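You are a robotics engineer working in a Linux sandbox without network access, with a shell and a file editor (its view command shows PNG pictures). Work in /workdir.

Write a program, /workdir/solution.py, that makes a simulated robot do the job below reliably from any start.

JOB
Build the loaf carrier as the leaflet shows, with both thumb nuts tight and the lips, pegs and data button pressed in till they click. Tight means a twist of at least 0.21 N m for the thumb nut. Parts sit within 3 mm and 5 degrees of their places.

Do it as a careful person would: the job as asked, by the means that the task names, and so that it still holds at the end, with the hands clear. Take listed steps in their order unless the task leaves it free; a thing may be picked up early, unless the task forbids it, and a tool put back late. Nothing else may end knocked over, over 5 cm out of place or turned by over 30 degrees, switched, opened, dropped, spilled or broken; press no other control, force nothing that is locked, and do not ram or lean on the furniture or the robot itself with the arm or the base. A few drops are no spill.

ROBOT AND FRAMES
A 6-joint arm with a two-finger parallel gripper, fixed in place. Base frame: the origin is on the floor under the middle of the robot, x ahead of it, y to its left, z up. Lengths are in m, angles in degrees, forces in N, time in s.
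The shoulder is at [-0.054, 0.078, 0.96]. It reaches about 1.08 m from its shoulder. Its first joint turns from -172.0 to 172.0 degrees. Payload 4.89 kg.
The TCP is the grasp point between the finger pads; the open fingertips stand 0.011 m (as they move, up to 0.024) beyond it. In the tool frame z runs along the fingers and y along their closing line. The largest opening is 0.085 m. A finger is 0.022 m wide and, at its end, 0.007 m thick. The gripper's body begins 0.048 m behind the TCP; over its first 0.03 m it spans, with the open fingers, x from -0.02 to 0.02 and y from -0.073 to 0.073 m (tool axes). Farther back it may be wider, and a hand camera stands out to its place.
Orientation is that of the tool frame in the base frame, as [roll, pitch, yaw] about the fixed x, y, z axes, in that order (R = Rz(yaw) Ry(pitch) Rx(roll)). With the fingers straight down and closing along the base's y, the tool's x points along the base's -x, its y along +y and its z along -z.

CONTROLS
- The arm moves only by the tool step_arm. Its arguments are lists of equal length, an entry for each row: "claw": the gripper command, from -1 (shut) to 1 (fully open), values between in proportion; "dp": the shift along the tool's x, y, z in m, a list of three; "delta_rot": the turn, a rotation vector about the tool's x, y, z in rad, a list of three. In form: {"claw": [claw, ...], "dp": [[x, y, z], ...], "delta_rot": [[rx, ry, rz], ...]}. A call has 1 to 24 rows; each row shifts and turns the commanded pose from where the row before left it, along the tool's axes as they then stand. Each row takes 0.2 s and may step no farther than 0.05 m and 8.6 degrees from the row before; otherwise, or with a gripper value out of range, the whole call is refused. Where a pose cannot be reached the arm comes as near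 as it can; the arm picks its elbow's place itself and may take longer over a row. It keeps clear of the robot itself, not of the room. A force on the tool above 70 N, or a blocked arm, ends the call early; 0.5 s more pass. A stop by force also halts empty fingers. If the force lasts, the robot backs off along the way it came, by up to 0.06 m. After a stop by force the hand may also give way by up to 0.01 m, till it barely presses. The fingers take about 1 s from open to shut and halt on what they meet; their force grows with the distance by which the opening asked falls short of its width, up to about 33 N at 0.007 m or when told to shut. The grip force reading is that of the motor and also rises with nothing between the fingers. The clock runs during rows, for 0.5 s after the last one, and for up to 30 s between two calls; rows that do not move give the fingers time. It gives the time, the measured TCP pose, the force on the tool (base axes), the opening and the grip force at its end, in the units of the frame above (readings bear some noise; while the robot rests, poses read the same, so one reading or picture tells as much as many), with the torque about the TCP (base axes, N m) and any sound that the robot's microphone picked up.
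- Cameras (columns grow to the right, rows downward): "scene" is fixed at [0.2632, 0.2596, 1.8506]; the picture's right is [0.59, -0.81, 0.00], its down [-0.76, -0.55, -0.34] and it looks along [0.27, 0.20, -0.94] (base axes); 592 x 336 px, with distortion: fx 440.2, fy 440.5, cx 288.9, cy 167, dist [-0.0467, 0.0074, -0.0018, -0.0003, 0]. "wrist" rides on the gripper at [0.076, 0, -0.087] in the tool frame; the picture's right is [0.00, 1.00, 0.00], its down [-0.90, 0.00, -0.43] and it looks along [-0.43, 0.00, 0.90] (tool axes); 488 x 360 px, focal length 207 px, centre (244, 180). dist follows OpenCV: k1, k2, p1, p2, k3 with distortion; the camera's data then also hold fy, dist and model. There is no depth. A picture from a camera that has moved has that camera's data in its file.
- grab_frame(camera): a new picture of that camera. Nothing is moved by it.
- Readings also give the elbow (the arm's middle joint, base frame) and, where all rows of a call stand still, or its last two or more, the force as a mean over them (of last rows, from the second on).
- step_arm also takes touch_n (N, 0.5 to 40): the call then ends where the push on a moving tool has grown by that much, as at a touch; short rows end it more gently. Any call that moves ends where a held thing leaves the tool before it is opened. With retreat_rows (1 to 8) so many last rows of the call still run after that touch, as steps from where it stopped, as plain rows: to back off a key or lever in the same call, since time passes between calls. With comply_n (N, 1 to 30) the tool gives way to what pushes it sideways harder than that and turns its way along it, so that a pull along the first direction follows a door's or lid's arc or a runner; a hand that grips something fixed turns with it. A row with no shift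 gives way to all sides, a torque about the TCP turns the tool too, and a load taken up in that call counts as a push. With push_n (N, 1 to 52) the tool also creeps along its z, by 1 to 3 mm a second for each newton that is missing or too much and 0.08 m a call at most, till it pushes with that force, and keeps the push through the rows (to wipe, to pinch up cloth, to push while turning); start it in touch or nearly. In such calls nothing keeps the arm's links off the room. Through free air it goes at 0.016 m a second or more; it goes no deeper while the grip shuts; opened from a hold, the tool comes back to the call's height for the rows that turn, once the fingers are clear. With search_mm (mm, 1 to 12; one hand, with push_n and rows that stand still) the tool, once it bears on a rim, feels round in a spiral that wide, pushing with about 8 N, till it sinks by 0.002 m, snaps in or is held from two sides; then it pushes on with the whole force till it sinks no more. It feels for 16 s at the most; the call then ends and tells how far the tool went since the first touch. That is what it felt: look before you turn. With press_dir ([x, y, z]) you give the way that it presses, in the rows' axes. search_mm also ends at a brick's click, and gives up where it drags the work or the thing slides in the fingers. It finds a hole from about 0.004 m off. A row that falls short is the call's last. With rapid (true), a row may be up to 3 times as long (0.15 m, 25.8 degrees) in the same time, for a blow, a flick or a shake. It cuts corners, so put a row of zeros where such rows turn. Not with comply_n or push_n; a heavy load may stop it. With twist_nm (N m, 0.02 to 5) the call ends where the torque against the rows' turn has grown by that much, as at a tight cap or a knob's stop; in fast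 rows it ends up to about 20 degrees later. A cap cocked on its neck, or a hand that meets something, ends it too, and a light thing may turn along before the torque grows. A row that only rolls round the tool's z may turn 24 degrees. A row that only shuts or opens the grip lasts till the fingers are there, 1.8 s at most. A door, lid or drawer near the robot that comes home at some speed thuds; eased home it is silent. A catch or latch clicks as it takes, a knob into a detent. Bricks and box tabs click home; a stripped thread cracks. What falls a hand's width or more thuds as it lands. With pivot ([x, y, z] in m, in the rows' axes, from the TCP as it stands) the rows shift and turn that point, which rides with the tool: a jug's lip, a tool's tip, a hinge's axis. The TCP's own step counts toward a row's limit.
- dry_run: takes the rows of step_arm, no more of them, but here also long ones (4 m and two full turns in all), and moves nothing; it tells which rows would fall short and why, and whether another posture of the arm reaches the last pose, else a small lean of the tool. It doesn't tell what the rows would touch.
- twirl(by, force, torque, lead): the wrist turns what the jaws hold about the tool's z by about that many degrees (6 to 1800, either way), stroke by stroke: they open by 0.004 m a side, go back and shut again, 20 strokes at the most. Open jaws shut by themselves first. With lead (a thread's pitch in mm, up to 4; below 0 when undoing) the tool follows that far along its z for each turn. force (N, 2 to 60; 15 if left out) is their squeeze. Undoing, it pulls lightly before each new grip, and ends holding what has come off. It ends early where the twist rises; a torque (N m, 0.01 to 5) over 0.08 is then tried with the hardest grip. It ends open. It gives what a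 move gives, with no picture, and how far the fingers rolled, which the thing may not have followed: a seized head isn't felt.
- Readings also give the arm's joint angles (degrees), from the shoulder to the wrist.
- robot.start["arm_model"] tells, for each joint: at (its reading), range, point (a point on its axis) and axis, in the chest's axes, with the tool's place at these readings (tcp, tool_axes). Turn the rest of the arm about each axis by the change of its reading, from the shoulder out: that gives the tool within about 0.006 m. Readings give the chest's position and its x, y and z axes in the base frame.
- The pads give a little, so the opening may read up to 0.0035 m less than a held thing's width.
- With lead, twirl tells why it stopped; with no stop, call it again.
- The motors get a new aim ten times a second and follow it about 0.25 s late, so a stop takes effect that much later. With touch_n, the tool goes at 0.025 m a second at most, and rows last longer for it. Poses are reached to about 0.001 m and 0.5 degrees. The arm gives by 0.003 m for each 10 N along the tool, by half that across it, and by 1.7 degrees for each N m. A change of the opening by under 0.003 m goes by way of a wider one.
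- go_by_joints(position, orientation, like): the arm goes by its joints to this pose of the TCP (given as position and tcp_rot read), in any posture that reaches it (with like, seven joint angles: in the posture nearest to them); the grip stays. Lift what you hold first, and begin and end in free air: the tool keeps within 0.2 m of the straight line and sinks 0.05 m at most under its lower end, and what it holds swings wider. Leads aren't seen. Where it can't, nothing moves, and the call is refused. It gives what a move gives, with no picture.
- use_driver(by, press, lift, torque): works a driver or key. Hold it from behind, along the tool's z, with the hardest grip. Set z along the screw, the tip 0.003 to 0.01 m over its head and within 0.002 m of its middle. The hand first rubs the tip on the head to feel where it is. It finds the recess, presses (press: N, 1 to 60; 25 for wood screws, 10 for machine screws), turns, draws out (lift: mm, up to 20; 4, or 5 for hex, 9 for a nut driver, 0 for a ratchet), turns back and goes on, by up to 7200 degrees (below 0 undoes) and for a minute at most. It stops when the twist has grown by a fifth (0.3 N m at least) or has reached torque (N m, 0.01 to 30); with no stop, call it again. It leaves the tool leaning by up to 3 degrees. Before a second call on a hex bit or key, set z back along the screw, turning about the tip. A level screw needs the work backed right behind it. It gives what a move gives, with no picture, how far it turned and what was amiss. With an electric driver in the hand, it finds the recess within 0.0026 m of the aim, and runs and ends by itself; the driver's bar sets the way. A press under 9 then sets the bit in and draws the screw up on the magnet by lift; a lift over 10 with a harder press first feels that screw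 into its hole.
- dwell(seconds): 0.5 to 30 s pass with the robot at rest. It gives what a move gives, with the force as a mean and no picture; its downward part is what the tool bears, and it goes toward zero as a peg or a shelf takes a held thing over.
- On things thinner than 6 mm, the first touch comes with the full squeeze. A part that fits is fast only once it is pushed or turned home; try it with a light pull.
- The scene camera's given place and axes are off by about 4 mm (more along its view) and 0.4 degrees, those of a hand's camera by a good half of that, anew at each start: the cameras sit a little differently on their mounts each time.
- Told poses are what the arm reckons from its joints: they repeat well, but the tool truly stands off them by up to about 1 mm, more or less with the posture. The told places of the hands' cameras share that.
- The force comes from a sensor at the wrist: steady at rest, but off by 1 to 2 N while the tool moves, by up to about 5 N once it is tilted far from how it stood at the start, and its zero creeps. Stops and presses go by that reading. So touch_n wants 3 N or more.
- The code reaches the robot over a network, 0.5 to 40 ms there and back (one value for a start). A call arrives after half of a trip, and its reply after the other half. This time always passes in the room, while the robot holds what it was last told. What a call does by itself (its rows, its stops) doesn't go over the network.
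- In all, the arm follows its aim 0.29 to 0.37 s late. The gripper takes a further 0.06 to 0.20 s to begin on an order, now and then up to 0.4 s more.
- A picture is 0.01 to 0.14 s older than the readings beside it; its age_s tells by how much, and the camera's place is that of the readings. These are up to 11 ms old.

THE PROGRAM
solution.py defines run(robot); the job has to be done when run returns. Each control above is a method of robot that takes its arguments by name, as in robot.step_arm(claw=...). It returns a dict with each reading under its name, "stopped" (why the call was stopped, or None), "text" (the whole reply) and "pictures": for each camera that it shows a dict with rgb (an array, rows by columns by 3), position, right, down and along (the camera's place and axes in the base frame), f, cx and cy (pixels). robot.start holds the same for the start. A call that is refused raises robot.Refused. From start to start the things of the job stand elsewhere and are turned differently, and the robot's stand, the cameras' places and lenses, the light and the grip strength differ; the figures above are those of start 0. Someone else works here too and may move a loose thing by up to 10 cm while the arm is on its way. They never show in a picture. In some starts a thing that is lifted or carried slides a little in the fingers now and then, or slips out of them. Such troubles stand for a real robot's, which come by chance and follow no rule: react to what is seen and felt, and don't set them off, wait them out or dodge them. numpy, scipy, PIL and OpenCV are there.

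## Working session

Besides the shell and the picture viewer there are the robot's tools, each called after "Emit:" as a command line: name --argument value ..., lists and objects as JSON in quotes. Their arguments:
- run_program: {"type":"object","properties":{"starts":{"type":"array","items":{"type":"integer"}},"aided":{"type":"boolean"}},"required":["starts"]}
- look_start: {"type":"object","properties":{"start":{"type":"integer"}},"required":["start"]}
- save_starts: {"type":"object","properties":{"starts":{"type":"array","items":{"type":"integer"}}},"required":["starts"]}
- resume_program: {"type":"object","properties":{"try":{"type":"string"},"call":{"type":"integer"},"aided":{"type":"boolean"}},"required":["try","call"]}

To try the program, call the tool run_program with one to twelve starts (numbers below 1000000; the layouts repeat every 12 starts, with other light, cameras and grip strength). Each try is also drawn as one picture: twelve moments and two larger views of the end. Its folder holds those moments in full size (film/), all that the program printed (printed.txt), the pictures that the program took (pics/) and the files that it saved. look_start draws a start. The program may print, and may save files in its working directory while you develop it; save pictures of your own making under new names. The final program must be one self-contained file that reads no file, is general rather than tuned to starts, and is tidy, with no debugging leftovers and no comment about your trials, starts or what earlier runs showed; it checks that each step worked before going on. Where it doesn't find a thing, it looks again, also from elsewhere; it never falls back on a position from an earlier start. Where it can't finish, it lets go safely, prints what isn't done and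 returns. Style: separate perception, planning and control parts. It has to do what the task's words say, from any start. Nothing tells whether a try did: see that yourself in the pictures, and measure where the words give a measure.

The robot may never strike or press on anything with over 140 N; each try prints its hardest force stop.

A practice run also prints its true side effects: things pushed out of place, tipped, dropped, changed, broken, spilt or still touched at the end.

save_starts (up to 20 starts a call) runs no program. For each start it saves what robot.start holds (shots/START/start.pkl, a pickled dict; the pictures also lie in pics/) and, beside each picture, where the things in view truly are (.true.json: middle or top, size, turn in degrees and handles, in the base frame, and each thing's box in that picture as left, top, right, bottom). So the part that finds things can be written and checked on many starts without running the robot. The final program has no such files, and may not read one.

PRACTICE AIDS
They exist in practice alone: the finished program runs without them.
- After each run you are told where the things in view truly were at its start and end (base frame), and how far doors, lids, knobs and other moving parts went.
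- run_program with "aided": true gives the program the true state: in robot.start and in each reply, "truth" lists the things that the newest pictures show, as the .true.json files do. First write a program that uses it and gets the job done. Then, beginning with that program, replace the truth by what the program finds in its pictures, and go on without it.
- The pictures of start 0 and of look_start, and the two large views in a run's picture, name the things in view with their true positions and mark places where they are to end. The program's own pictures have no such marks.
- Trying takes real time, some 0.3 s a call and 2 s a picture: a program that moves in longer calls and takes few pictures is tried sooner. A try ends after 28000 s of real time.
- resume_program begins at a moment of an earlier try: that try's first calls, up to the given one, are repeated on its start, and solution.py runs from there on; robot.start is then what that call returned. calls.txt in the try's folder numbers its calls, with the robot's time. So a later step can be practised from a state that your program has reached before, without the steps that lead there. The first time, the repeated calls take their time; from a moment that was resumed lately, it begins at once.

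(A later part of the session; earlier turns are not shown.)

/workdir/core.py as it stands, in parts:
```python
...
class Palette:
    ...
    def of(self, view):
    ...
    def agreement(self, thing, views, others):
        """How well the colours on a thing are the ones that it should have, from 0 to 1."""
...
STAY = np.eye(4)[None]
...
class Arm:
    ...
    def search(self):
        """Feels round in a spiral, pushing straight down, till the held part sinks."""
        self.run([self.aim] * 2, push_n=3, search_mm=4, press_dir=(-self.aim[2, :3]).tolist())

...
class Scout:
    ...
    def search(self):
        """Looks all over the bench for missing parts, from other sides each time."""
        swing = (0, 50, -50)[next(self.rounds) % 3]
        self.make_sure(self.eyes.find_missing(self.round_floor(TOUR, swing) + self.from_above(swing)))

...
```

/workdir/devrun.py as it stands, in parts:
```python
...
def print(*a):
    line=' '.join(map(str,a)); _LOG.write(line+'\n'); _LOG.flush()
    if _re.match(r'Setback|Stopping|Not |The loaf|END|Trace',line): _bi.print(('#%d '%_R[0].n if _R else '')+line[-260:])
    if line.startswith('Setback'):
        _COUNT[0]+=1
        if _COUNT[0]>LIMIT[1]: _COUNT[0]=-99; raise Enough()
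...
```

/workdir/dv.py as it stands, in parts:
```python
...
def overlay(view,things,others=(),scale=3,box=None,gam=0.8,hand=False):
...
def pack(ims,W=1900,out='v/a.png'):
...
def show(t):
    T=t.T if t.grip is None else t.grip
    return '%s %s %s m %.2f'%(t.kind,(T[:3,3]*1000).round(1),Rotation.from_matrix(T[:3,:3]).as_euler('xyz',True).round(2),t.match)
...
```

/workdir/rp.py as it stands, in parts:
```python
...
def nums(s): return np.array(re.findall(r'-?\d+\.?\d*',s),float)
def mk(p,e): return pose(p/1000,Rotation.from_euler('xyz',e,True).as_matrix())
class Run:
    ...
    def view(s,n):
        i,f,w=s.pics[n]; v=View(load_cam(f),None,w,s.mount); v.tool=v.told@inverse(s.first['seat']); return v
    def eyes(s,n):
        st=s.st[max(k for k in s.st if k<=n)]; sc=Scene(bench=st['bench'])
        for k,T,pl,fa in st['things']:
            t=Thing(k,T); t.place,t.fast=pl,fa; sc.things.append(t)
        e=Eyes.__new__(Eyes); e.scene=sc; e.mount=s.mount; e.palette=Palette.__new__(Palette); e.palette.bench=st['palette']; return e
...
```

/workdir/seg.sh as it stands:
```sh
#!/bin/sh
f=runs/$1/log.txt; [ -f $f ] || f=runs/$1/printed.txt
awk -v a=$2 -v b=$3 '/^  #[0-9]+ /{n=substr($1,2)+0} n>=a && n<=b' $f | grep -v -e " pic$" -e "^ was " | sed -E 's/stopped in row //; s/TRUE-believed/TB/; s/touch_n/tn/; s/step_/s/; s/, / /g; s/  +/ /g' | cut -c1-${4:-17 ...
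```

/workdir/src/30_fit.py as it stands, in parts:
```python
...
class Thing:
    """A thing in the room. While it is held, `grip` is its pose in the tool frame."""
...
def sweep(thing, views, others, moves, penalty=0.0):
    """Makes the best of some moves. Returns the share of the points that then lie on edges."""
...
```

View /workdir/runs/021_start13/film.png

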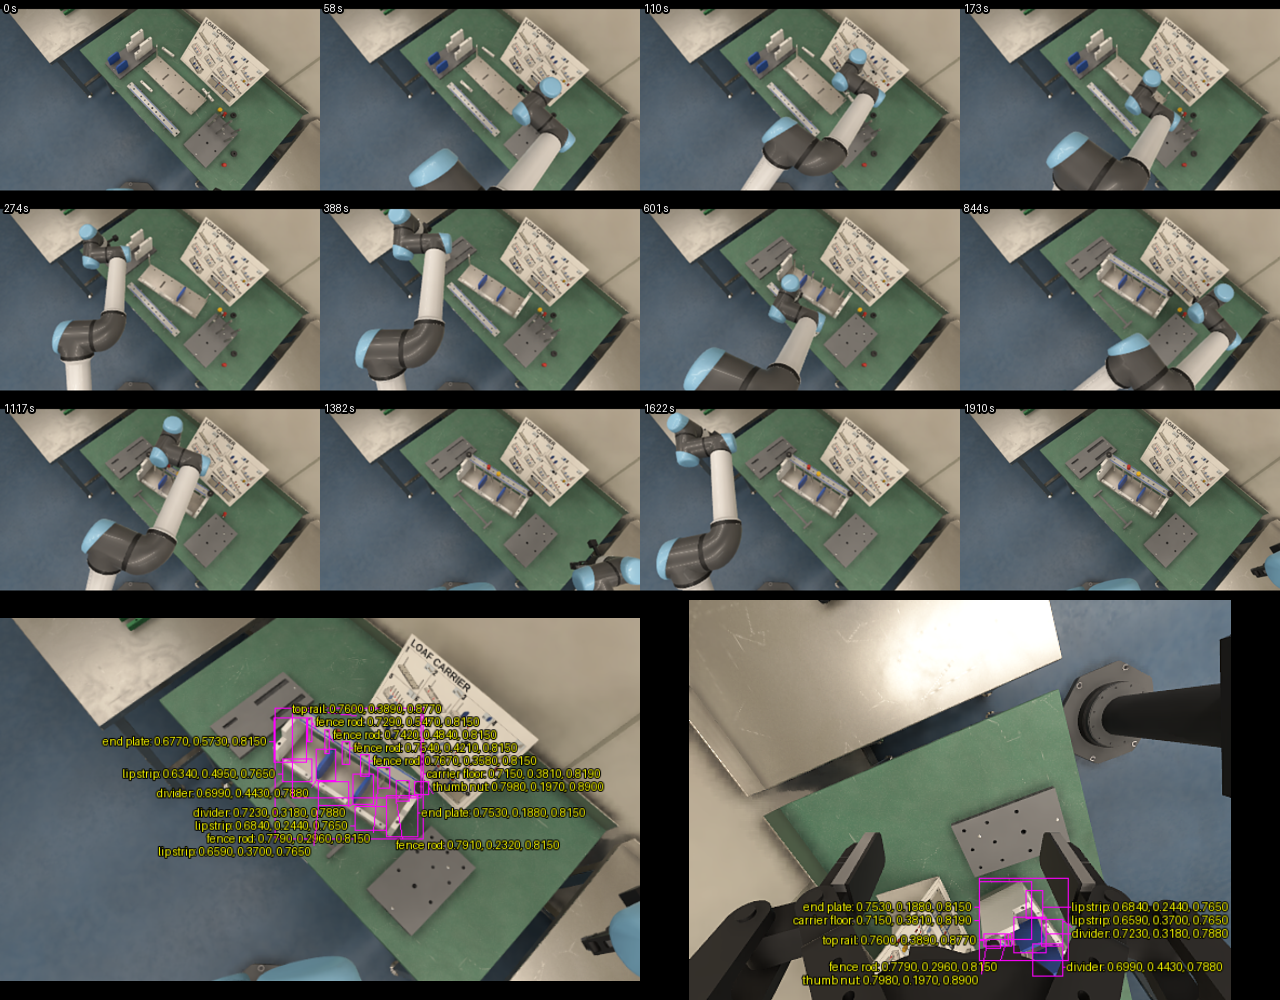

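```bash
cd /workdir && ./seg.sh 021_start14 69 125 150 | grep -v -E "^ #[0-9]+ t[0-9]+ s[0-9]+ .*w8[45]" | cut -c1-150; echo; ./seg.sh 021_start13 439 452 150
```

```text
 floor 0.84 floor [649.4 425.5 756.3] [ 0. -0. 0.1] m0.00 TB [ 0.6 -0.5 0.2] yaw -90.0 tilt 0
 height 0.0 lip [592.4 425.4 756.3] [ 0. -0. 0.1] m0.88 TB [ 0.6 -0.4 0.7] yaw -90.0 tilt 0
== t136 #69 CARRY lip [496.9 901.7 739.8] [ 0. -0. 36.7] m0.82 -> bench cost 11.8 lean 25 open 46
 #70 t144 s23 [503.8 875.2 809.3] [-180.0 24.9 -83.6] F[-0.9 -0.2 -0.3] T[-0.01 -0.12 -0.03] w46.0 
 #72 t145 s2 [503.4 879.4 799.5] [-180.0 24.9 -83.6] F[-0.4 0.3 -0.7] T[-0.03 -0.03 0.0] w46.0 
 #73 t147 s7 tn=8 [501. 894.5 768.4] [-180.0 24.9 -83.6] F[-0.7 -0.1 -0.2] T[-0.03 -0.09 -0.04] w46.0 
 #74 t149 s1 [501.2 894.5 768.8] [180.0 25.0 -83.6] F[-1.2 -0.5 0.2] T[0.07 -0.09 -0.05] w14.0 
 #75 t150 s6 [501.2 894.6 786.3] [180.0 24.9 -83.6] F[-0.6 -0.2 -1.1] T[0.06 -0.04 -0.05] w14.0 
 hand slid=False lip(hand) [ 3.3 0. 29. ] [-155.2 0. 90. ] m0.04 TB [ 0. 0.8 -1.4] yaw -84.0 tilt 0
Setback: the lip cannot be put down as it is held.
 #77 t152 s3 [501.2 894.6 786.3] [180.0 24.9 -83.6] F[-0.8 -0.5 -1.2] T[0.11 -0.07 -0.07] w14.0 
 #78 t160 s24 [840.3 235.7 963.9] [144.4 -33.7 165.4] F[-1.6 0.6 -2.3] T[0.06 -0.02 -0.16] w14.0 
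 #79 t163 s15 [830.4 -68.9 817.7] [-179.7 -65.0 89.8] F[-2.7 -0.6 -0.8] T[0.06 -0.15 -0.36] w14.0 
 hand slid=False lip(hand) [ 3.3 -0.1 29.7] [-155.1 0. 90. ] m0.70 TB [-0.9 1.6 -0. ] yaw 1.0 tilt 90
 #81 t165 s3 tn=7 [829.9 -69.7 808.7] [-179.6 -65.0 89.7] F[-2.8 -0.6 -0.6] T[0.02 -0.16 -0.38] w14.0 
 #82 t166 s2 [830. -69.7 808.9] [-179.6 -65.0 89.7] F[-2.7 -0.8 -0.6] T[0.03 -0.15 -0.37] w14.0 
 #83 t167 s2 [831.2 -69. 807.7] [-179.6 -65.0 89.7] F[-2.5 -0.4 -0.6] T[0.0 -0.15 -0.32] w14.0 
 lined [ 0.1 -0.7 -0.2] 0.21
 #84 t169 s11 tn=4 [831.3 -69.4 797.3] [-179.7 -65.0 89.8] F[-2.6 -0.1 0.5] T[0.04 -0.16 -0.39] w14.0 8: touch 
 left -0.2
 #85 t170 s1 [831.2 -69.4 797.4] [-179.7 -65.0 89.3] F[-3.0 -0.1 -0.7] T[0.03 -0.18 -0.42] w22.1 
 #86 t172 s6 [ 831.1 -109.8 816. ] [-179.7 -65.0 89.3] F[-2.5 -0.1 -0.8] T[0.05 -0.12 -0.35] w22.1 
 track lip [831.4 -41.9 788. ] [90. -0. -0.6] m0.09 TB [-0.4 0.9 0. ] yaw -180.0 tilt 90
Setback: the lip is not seen as it was put.
== t172 #87 REVIEW [831. -50. 788.]
 track lip [831.1 -40.5 788. ] [90. -0. 0.4] m0.76 TB [-0.2 -0.5 0. ] yaw -180.0 tilt 90
 reconsidered True lip [831.1 -40.5 788. ] [90. -0. 0.4] m0.76 TB [-0.2 -0.5 0. ] yaw -180.0 tilt 90
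 found 
== t183 #93 CARRY lip [831.1 -40.5 788. ] [90. -0. 0.4] m0.76 -> floor cost 2.7 lean 25 open 30
 #94 t189 s24 [ 831.5 -110.3 878. ] [179.9 -65.3 90.7] F[-2.5 -0.3 -0.6] T[0.04 -0.15 -0.34] w30.4 
 #95 t191 s5 [ 831.5 -109.8 815.7] [-179.9 -65.2 90.6] F[-2.7 -0.4 -0.8] T[0.06 -0.17 -0.34] w30.4 
 track lip [831.4 -41.8 788. ] [90. -0. -0.7] m0.09 TB [-0.3 0.8 0. ] yaw -180.0 tilt 90
Setback: the lip does not look as expected.
== t191 #96 REVIEW [831. -50. 788.]
 track lip [830.9 -40.6 788. ] [90. -0. 0.4] m0.83 TB [ 0. -0.4 0. ] yaw -180.0 tilt 90
 reconsidered True lip [830.9 -40.6 788. ] [90. -0. 0.4] m0.83 TB [ 0. -0.4 0. ] yaw -180.0 tilt 90
 found 
== t202 #102 CARRY lip [830.9 -40.6 788. ] [90. -0. 0.4] m0.83 -> floor cost 2.7 lean 25 open 30
 #103 t208 s24 [828.2 -99.1 952.1] [162.6 -60.6 112.4] F[-2.3 -0.2 -1.3] T[0.12 -0.12 -0.32] w30.4 
 #104 t210 s8 [ 830.7 -109.1 816. ] [179.7 -65.2 91.1] F[-2.1 -0.2 -0.8] T[0.06 -0.09 -0.31] w30.4 
 track lip [831.2 -41.8 788. ] [90. -0. -0.5] m0.08 TB [-0.2 0.8 0. ] yaw -180.0 tilt 90
Setback: the lip does not look as expected.
== t210 #105 REVIEW [831. -50. 788.]
 track lip [830.9 -40.9 788. ] [90. -0. -0.1] m0.77 TB [ 0.1 -0.1 0. ] yaw -180.0 tilt 90
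 reconsidered True lip [830.9 -40.9 788. ] [90. -0. -0.1] m0.77 TB [ 0.1 -0.1 0. ] yaw -180.0 tilt 90
 found 
== t221 #111 CARRY lip [830.9 -40.9 788. ] [90. -0. -0.1] m0.77 -> floor cost 2.7 lean 25 open 30
 #112 t227 s24 [825.5 -96.2 916.3] [155.5 -57.8 121.6] F[-2.6 -0.7 -1.7] T[0.17 -0.16 -0.37] w30.4 
 #113 t229 s7 [ 830.5 -109.7 816.2] [179.4 -65.3 90.9] F[-2.4 -0.2 -0.9] T[0.08 -0.17 -0.32] w30.4 
 track lip [831.7 -41.7 788. ] [90. -0. -1.2] m0.08 TB [-0.5 0.7 0. ] yaw -180.0 tilt 90
Setback: the lip does not look as expected.
== t229 #114 REVIEW [831. -50. 788.]
 track lip [831.2 -40.5 787.9] [90. -0. 0.2] m0.76 TB [-0.2 -0.5 0.1] yaw -180.0 tilt 90
 reconsidered True lip [831.2 -40.5 787.9] [90. -0. 0.2] m0.76 TB [-0.2 -0.5 0.1] yaw -180.0 tilt 90
 found 
== t240 #120 CARRY lip [831.2 -40.5 787.9] [90. -0. 0.2] m0.76 -> floor cost 2.7 lean 25 open 30
 #121 t246 s24 [ 831.4 -109.5 877.8] [179.9 -65.3 90.6] F[-2.4 -0.5 -1.1] T[0.12 -0.16 -0.31] w29.9 
 #122 t248 s5 [ 831.3 -109.3 816.1] [179.9 -65.2 90.6] F[-2.4 -0.6 -0.9] T[0.09 -0.14 -0.34] w29.9 
 track lip [831.6 -42.1 787.9] [90. -0. -0.8] m0.08 TB [-0.5 1.1 0.1] yaw -180.0 tilt 90
 #124 t248 s1 [ 829.9 -100.8 812.2] [179.9 -65.2 89.6] F[-2.5 -0.7 -0.9] T[0.13 -0.17 -0.36] w29.9 
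 #125 t250 s7 tn=8 [830.8 -69.7 797.2] [179.9 -65.2 89.6] F[-2.6 -0.8 -0.9] T[0.13 -0.14 -0.35] w29.9 

 track button [824.1 109.5 746.9] [-0. -0. 90.] m0.00 TRUE none
 reconsidered False button [824.1 109.5 746.9] [-0. -0. 90.] m0.00 TRUE none
 track peg [818.9 66.7 749.8] [-0.3 90. 16.5] m0.66 TRUE none
 reconsidered True peg [818.9 66.7 749.8] [-0.3 90. 16.5] m0.66 TRUE none
 height None button [639.9 29.8 755.9] [-0. -0. -0.] m0.00 TRUE none
 found button [841.4 163.9 746.8] [ 0. 0. -0.] m0.85
== t1062 #439 CARRY button [841.4 163.9 746.8] [ 0. 0. -0.] m0.85 -> floor cost 1.9 lean 15 open 40
 #440 t1068 s24 [837.5 143.6 971.5] [172.9 -14.3 99.7] F[-0.3 0.2 0.2] T[-0.01 -0.06 0.01] w39.9 
 #441 t1071 s10 [837.4 147.8 820.1] [-180.0 -15.2 75.1] F[0.0 0.3 0.8] T[-0.06 -0.02 0.06] w39.9 
 track button [841.3 163.5 746.8] [ -0. -0. -105.] m0.83 TRUE none
 #443 t1072 s2 [838. 150.2 809.6] [-179.9 -15.1 75.1] F[-1.1 0.1 0.8] T[-0.04 -0.18 0.0] w39.9 
 #444 t1074 s7 tn=8 [840.4 158.4 776.6] [-180.0 -15.2 75.1] F[-0.3 0.2 0.8] T[-0.03 -0.03 0.04] w39.9 
 #445 t1075 s1 [840.4 158.4 776.6] [-180.0 -15.2 75.1] F[-0.6 0.7 1.1] T[-0.1 -0.09 0.01] w23.6 
 #446 t1077 s6 [840.1 158.8 794.6] [-180.0 -15.2 75.1] F[-0.2 0.8 0.2] T[-0.08 -0.05 0.03] w23.6 
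 hand slid=False button(hand) [-2.3 0. 30.7] [-180. 15.2 -180. ] m0.70 TRUE none
 #448 t1080 s6 [839.9 158.8 844.6] [-180.0 -15.2 75.1] F[0.1 0.3 -0.3] T[-0.03 -0.01 0.03] w23.6 
Setback: there is no free way.
 #449 t1081 s3 [839.9 158.8 844.5] [-180.0 -15.2 75.1] F[-0.4 0.0 0.2] T[-0.01 -0.08 0.01] w23.6 
 #450 t1084 s6 [840.1 158.5 894.5] [-180.0 -15.2 75.1] F[-0.2 0.3 -0.1] T[-0.05 -0.05 0.02] w23.6 
 #451 t1088 s18 [765.5 388.5 938.5] [-179.9 -15.3 161.2] F[0.8 0.8 0.0] T[-0.09 0.12 0.04] w23.6 
 hand slid=False button(hand) [-2.4 0. 30.7] [-180. 15.2 -180. ] m0.76 TRUE none
 floor 0.84 floor [715.5 380.2 756.4] [ 0. -0. 11.1] m0.00 TB [-0.5 0.8 0.1] yaw -79.0 tilt 0
```

```bash
cd /workdir && cat t25.py; grep -E "^==|STUCK|NO" /tmp/t25.txt | cut -c1-150; python -c "
import pickle
for s in (12,13,18,21): print(pickle.load(open(f'/tmp/all{s}.pkl','rb'))[2].reshape(-1,2).min(0),pickle.load(open(f'/tmp/all{s}.pkl','rb'))[2].reshape(-1,2).max(0),[T[:3,3].round(3) for k,T in pickle.load(open(f'/tmp/all{s}.pkl','rb'))[1] if k in('leaflet','floor')])"
```

```text
# a dropped part lying at random: is there a way to get it mounted?
from t13 import *
import core
kind=sys.argv[1]; rng=np.random.default_rng(1)
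for trial in range(int(sys.argv[2])):
    s=12+trial%12; sc=world(s); c=Chain(start); P=Planner(c,sc.things); S=Strategy(P,sc); log=[]; t0=time.time()
    d=S.drag()
    if d: sc.set_floor(d.poses[-1])
    for k in PLACES:
        for t in sc.loose(k)[(k==kind):][:(rng.integers(len(PLACES[k])) if k==kind else 9)]: sc.mount(t,sc.free_places(k)[0],True)
        if k==kind: break
    t=sc.loose(kind)[0]; home=t.middle[:2]
    while True:
        p=home+(sc.floor.p[:2]-home)*rng.uniform(0,1.1)+rng.normal(0,0.04,2)
        up=RESTS[kind][rng.integers(len(RESTS[kind]))][0]
        lev=levels(p,sc.things)[-1]
        t.T=resting(kind,up,p,rng.uniform(0,360),lev)
        if overlap(t,sc.things)<0.001 and within(sc.bench,p)>0.03: break
    for o in sc.loose(kind):
        if o is not t: sc.things.remove(o)
    tool=pose((0.5,0.3,1.05),facing(0)); head='%d %s up%s lev%.3f fl%s'%(s,p.round(2),up.astype(int),lev,(apply(inverse(sc.floor.T),t.middle)[:2]*1000).round())
    for n in range(6):
        if t.place is not None: break
        m=S.toward_carrier(kind)
        if not m: log.append('STUCK'); break
        tool=execute(sc,P,tool,m,log)
    print(head,'%.0fs'%(time.time()-t0),' | '.join(log),flush=True)
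== rod
21 [ 0.52 -0.01] up[1 0 0] lev0.772 fl[ -63. -129.] 1s rod c12.0 l35 NOROUTE1
== end plate
14 [0.68 0.72] up[0 1 0] lev0.756 fl[ 44. 294.] 7s STUCK
15 [0.74 0.66] up[ 0 -1  0] lev0.756 fl[ 53. 302.] 1s STUCK
17 [0.66 0.55] up[0 0 1] lev0.756 fl[ 45. 110.] 1s STUCK
15 [0.67 0.65] up[ 0 -1  0] lev0.756 fl[-25. 296.] 1s STUCK
17 [0.59 0.78] up[0 0 1] lev0.756 fl[ -8. 344.] 1s STUCK
== divider
== lip
19 [0.59 0.02] up[1 0 0] lev0.756 fl[ -60. -349.] 7s STUCK
21 [0.55 0.25] up[ 0 -1  0] lev0.756 fl[-32. 130.] 1s lip c2.6 l25 NOROUTE1
== nut
19 [0.62 0.25] up[ 0  0 -1] lev0.756 fl[ -30. -120.] 36s STUCK
21 [0.63 0.01] up[ 0  0 -1] lev0.880 fl[  44. -111.] 33s STUCK
16 [ 0.83 -0.03] up[1 0 0] lev0.740 fl[  74. -389.] 1s nut>bench c6.8 l55 NOROUTE1 | nut c0.0 l0
21 [0.67 0.06] up[-1  0  0] lev0.740 fl[ 85. -56.] 3s nut>bench c8.3 l120 NOROUTE2 | nut>bench c3.8 l55 | nut c0.0 l0
== peg
12 [0.66 0.4 ] up[-1  0  0] lev0.756 fl[ 12. -30.] 33s STUCK
13 [0.72 0.35] up[1 0 0] lev0.756 fl[  9. -32.] 19s STUCK
14 [0.52 0.27] up[ 0  0 -1] lev0.740 fl[-123. -142.] 6s STUCK
16 [0.61 0.21] up[ 0  0 -1] lev0.740 fl[-122. -119.] 6s STUCK
19 [0.49 0.14] up[ 0  0 -1] lev0.740 fl[-158. -230.] 5s STUCK
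20 [0.58 0.45] up[-1  0  0] lev0.756 fl[-33. -11.] 50s STUCK
15 [0.72 0.19] up[0 0 1] lev0.756 fl[   6. -161.] 2s peg c9.9 l35 NOROUTE2
20 [0.6  0.36] up[-1  0  0] lev0.756 fl[ -17. -108.] 32s STUCK
== button
12 [0.73 0.37] up[ 0  0 -1] lev0.740 fl[ 83. -65.] 9s STUCK
21 [ 0.5  -0.01] up[-1  0  0] lev0.740 fl[ -81. -128.] 7s STUCK
15 [0.63 0.29] up[1 0 0] lev0.740 fl[-83. -63.] 8s STUCK
19 [0.66 0.4 ] up[1 0 0] lev0.756 fl[ 8. 25.] 22s STUCK
21 [ 0.44 -0.09] up[ 0  0 -1] lev0.740 fl[-142. -207.] 3s STUCK
22 [0.54 0.4 ] up[1 0 0] lev0.740 fl[-88. -27.] 7s STUCK
23 [0.51 0.22] up[ 0  0 -1] lev0.740 fl[-126. -146.] 3s STUCK
[ 0.376 -0.212] [1.092 1.044] [array([0.656, 0.44 , 0.756]), array([0.811, 0.327, 0.74 ])]
[ 0.472 -0.256] [1.196 0.988] [array([0.752, 0.402, 0.756]), array([0.9 , 0.29, 0.74])]
[ 0.476 -0.212] [1.204 1.044] [array([0.751, 0.406, 0.756]), array([0.912, 0.363, 0.74 ])]
[ 0.328 -0.492] [1.048 0.752] [array([0.583, 0.119, 0.756]), array([0.771, 0.146, 0.74 ])]
```

```bash
cd /workdir && cat >> rp.py <<'E'
def parse_thing(l):
    m=re.search(r'(lip|divider|end plate|rod|rail|nut|peg|button|floor)(\(hand\))? \[(.*?)\] \[(.*?)\]',l)
    t=Thing(m.group(1),mk(nums(m.group(3)),nums(m.group(4))))
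    if m.group(2): t.grip=t.T
    return t
CM=np.array([(0,0,0),(0,160,0),(255,255,255),(150,150,150),(60,60,60),(0,0,255),(0,255,255),(255,0,0),(255,0,255),(0,128,255)],np.uint8)
E
cat > t29.py <<'E'
from rp import *
ims=[]
for spec in sys.argv[1:]:
    name,n=spec.split(':'); n=int(n); R=Run(name); n=min(k for k in R.pics if k>=n); v=R.view(n); e=R.eyes(n)
    t=parse_thing(R.L[R.pics[n][0]+1]); o=[x for x in e.scene.things if not(x.kind==t.kind and np.linalg.norm(x.p-t.p)<0.02)]
    print(spec,show(t),'edges %.2f colours %.2f'%(sweep(t,[v],o,STAY),e.palette.agreement(t,[v],o)))
    ims+=[overlay(v,[t],o,scale=1),CM[e.palette.of(v)]]
pack(ims,W=1970)
E
python t29.py 021_start14:96 021_start13:183 021_start20:197 021_start14:208
```

```text
021_start14:96 lip [831.4 -41.8 788. ] [90.   0.  -0.7] m 0.00 edges 0.81 colours 0.11
021_start13:183 end plate [760.8 759.1 744. ] [ 0.   0.  -0.6] m 0.00 edges 0.49 colours 0.31
021_start20:197 end plate [664.1 861.5 743.9] [ 0.   0.  -0.3] m 0.00 edges 0.65 colours 0.39
021_start14:208 end plate [658.4 810.4 743.8] [0. 0. 0.] m 0.00 edges 0.84 colours 0.41
```

View /workdir/v/a.png

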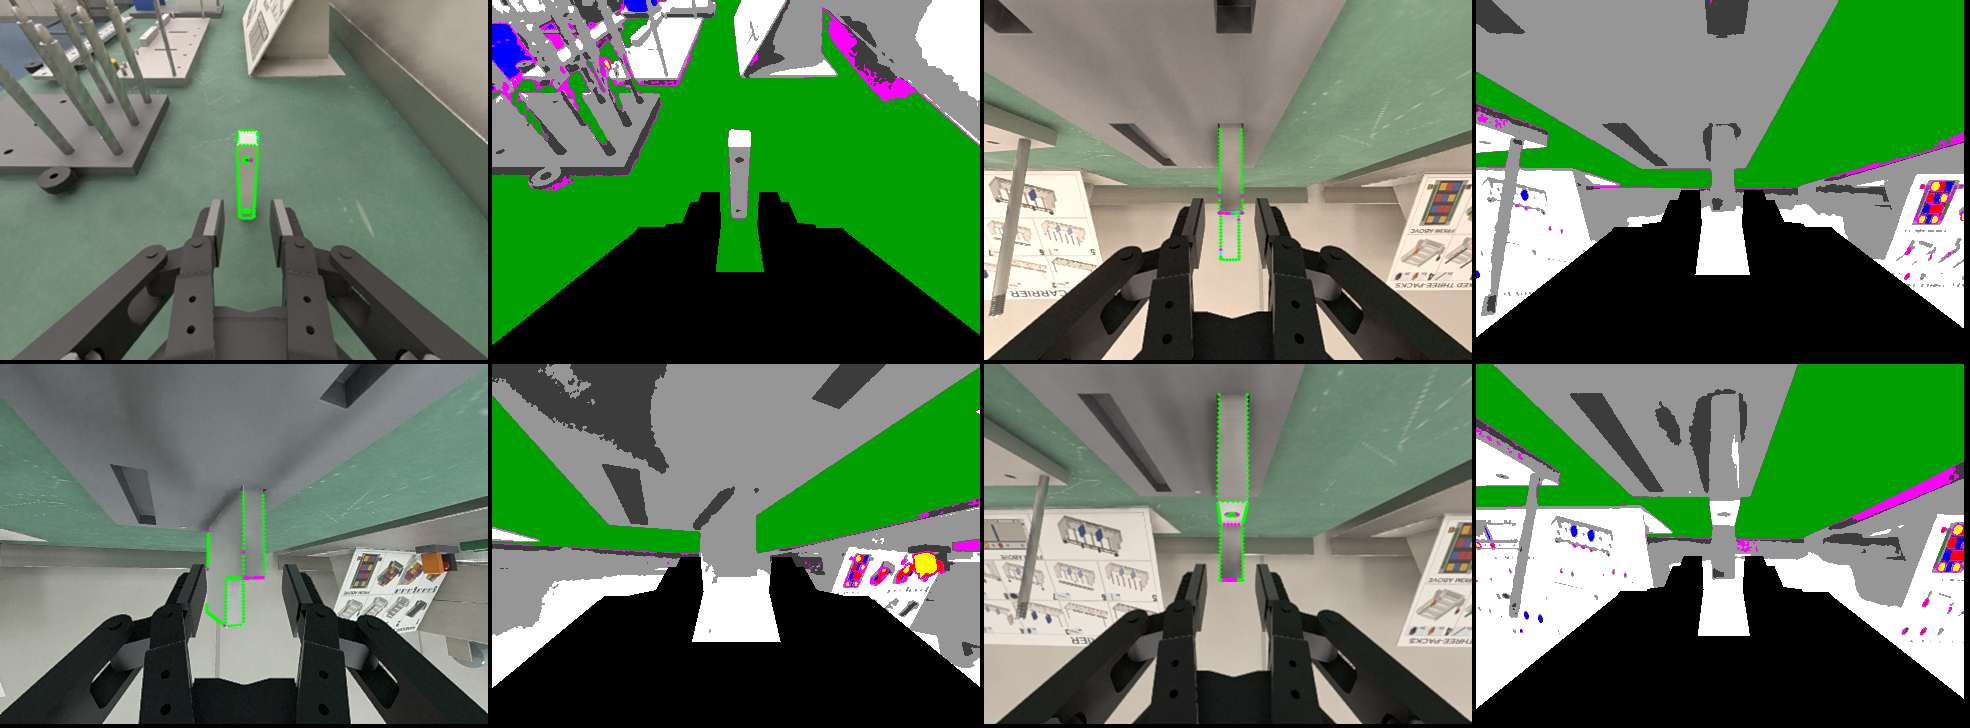

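```bash
cd /workdir && ./seg.sh 020_start15 250 268 150; cat > t30.py <<'E'
from rp import *
ims=[]
for spec in sys.argv[1:]:
    name,n=spec.split(':'); n=int(n); R=Run(name); n=min(k for k in R.pics if k>=n); v=R.view(n)
    i=R.pics[n][0]
    for l in R.L[i+1:i+3]: ims+=[overlay(v,[parse_thing(l)],box=(194,0,294,300),scale=3)]
pack(ims,W=1970)
E
python t30.py 020_start15:258 020_start15:262 020_start15:264
```

```text
 #250 t440 s11 tn=7 [746.8 520.1 865.1] [-179.9 -0.2 -102.2] F[0.6 0.2 0.4] T[0.04 0.06 0.0] w12.0 11: touch 
 left 0.7
 #251 t441 s1 [746.8 520. 865.1] [-179.9 -0.2 -102.2] F[-0.5 0.2 -0.2] T[-0.02 -0.06 0.0] w19.6 
 #252 t443 s6 [746.6 520. 909.7] [-179.9 -0.2 -102.2] F[-0.1 0.5 -1.2] T[-0.06 -0.01 -0.01] w19.6 
 floor 0.72 floor [708.3 357.6 756.5] [0. 0. 2.9] m0.00 TB [ 0.7 -0.6 0. ] yaw -87.0 tilt 0
 height 1.2 rod [746.2 519.7 756.5] [0. 0. 2.9] m0.67 TB [0.8 0.3 0.5] yaw 3.0 tilt 0
== t443 #253 CARRY rod [724.9 88. 756. ] [-0. 0. -0.] m0.66 -> floor cost 0.1 lean 0 open 28
 #254 t448 s19 [726.5 88.2 908.3] [179.9 -0.3 -179.7] F[-0.6 -0.3 -0.9] T[0.05 -0.07 0.01] w27.6 
 track rod [724.8 88.2 756. ] [-0. 0. -0.] m0.57 TB [ 0.2 -0.2 0. ] yaw -90.0 tilt 0
 #256 t449 s2 [726.6 88.4 897. ] [179.9 -0.3 -179.7] F[-0.6 0.2 -0.5] T[-0.02 -0.08 0.02] w27.6 
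 #257 t451 s7 tn=8 [726.6 88.2 862.8] [179.9 -0.3 -179.7] F[0.0 -0.2 -0.5] T[0.04 0.02 0.02] w27.6 
 #258 t452 s1 [726.6 88.2 862.9] [179.8 -0.3 -179.7] F[-0.4 0.0 -0.7] T[0.0 -0.04 0.01] w12.0 
 #259 t454 s6 [726.5 88.2 881. ] [179.9 -0.3 -179.7] F[-1.0 -0.2 -1.1] T[0.03 -0.14 0.0] w12.0 
 hand slid=False rod(hand) [ 2.1 -0.1 106.7] [179.9 0.1 180. ] m0.45 TB [ 0.8 -0.3 -0.3] yaw -90.0 tilt 0
 #261 t459 s22 [764.6 202.5 892.6] [179.7 -0.2 -116.8] F[-1.4 0.2 -1.2] T[-0.03 -0.2 0.02] w12.0 
 hand slid=True rod(hand) [ -5.1 0. 105.8] [ 179.9 3.8 -180. ] m0.55 TB [-0.4 -2.4 -0.8] yaw -27.0 tilt 0
 floor 0.81 floor [708.1 358.1 756.5] [0. 0. 2.9] m0.00 TB [ 0.9 -1.1 0. ] yaw -87.0 tilt 0
 #263 t461 s3 [763.8 202.6 891.5] [179.9 -3.5 -116.8] F[-0.2 0.3 -1.6] T[-0.04 -0.02 0.01] w12.0 
 hand slid=False rod(hand) [ -5.2 0. 105.8] [ 180. 3.8 -180. ] m0.64 TB [-0.7 -2.3 -0.9] yaw -27.0 tilt 3
 floor 0.83 floor [708.2 358.1 756.5] [0. 0. 3.] m0.00 TB [ 0.8 -1.1 0. ] yaw -87.0 tilt 0
 #265 t462 s4 tn=7 [764.8 202.7 876.7] [179.9 -3.5 -116.8] F[-0.9 0.1 -1.1] T[0.0 -0.11 0.02] w12.0 
 #266 t463 s2 [764.7 202.7 876.7] [179.9 -3.5 -116.8] F[-0.9 -0.2 -1.2] T[0.04 -0.11 0.02] w12.0 
 #267 t464 s2 [763.8 202.7 878.3] [179.6 -4.2 -116.8] F[-0.9 0.2 -1.4] T[-0.02 -0.11 0.0] w12.0 
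 lined [-0.4 -0.3 0.1] 0.54
 #268 t466 s12 tn=7 [764. 202.4 874.7] [179.7 -4.2 -116.8] F[-0.8 0.0 0.0] T[-0.02 -0.13 0.01] w12.0 6: touch 
 left 12.3
```

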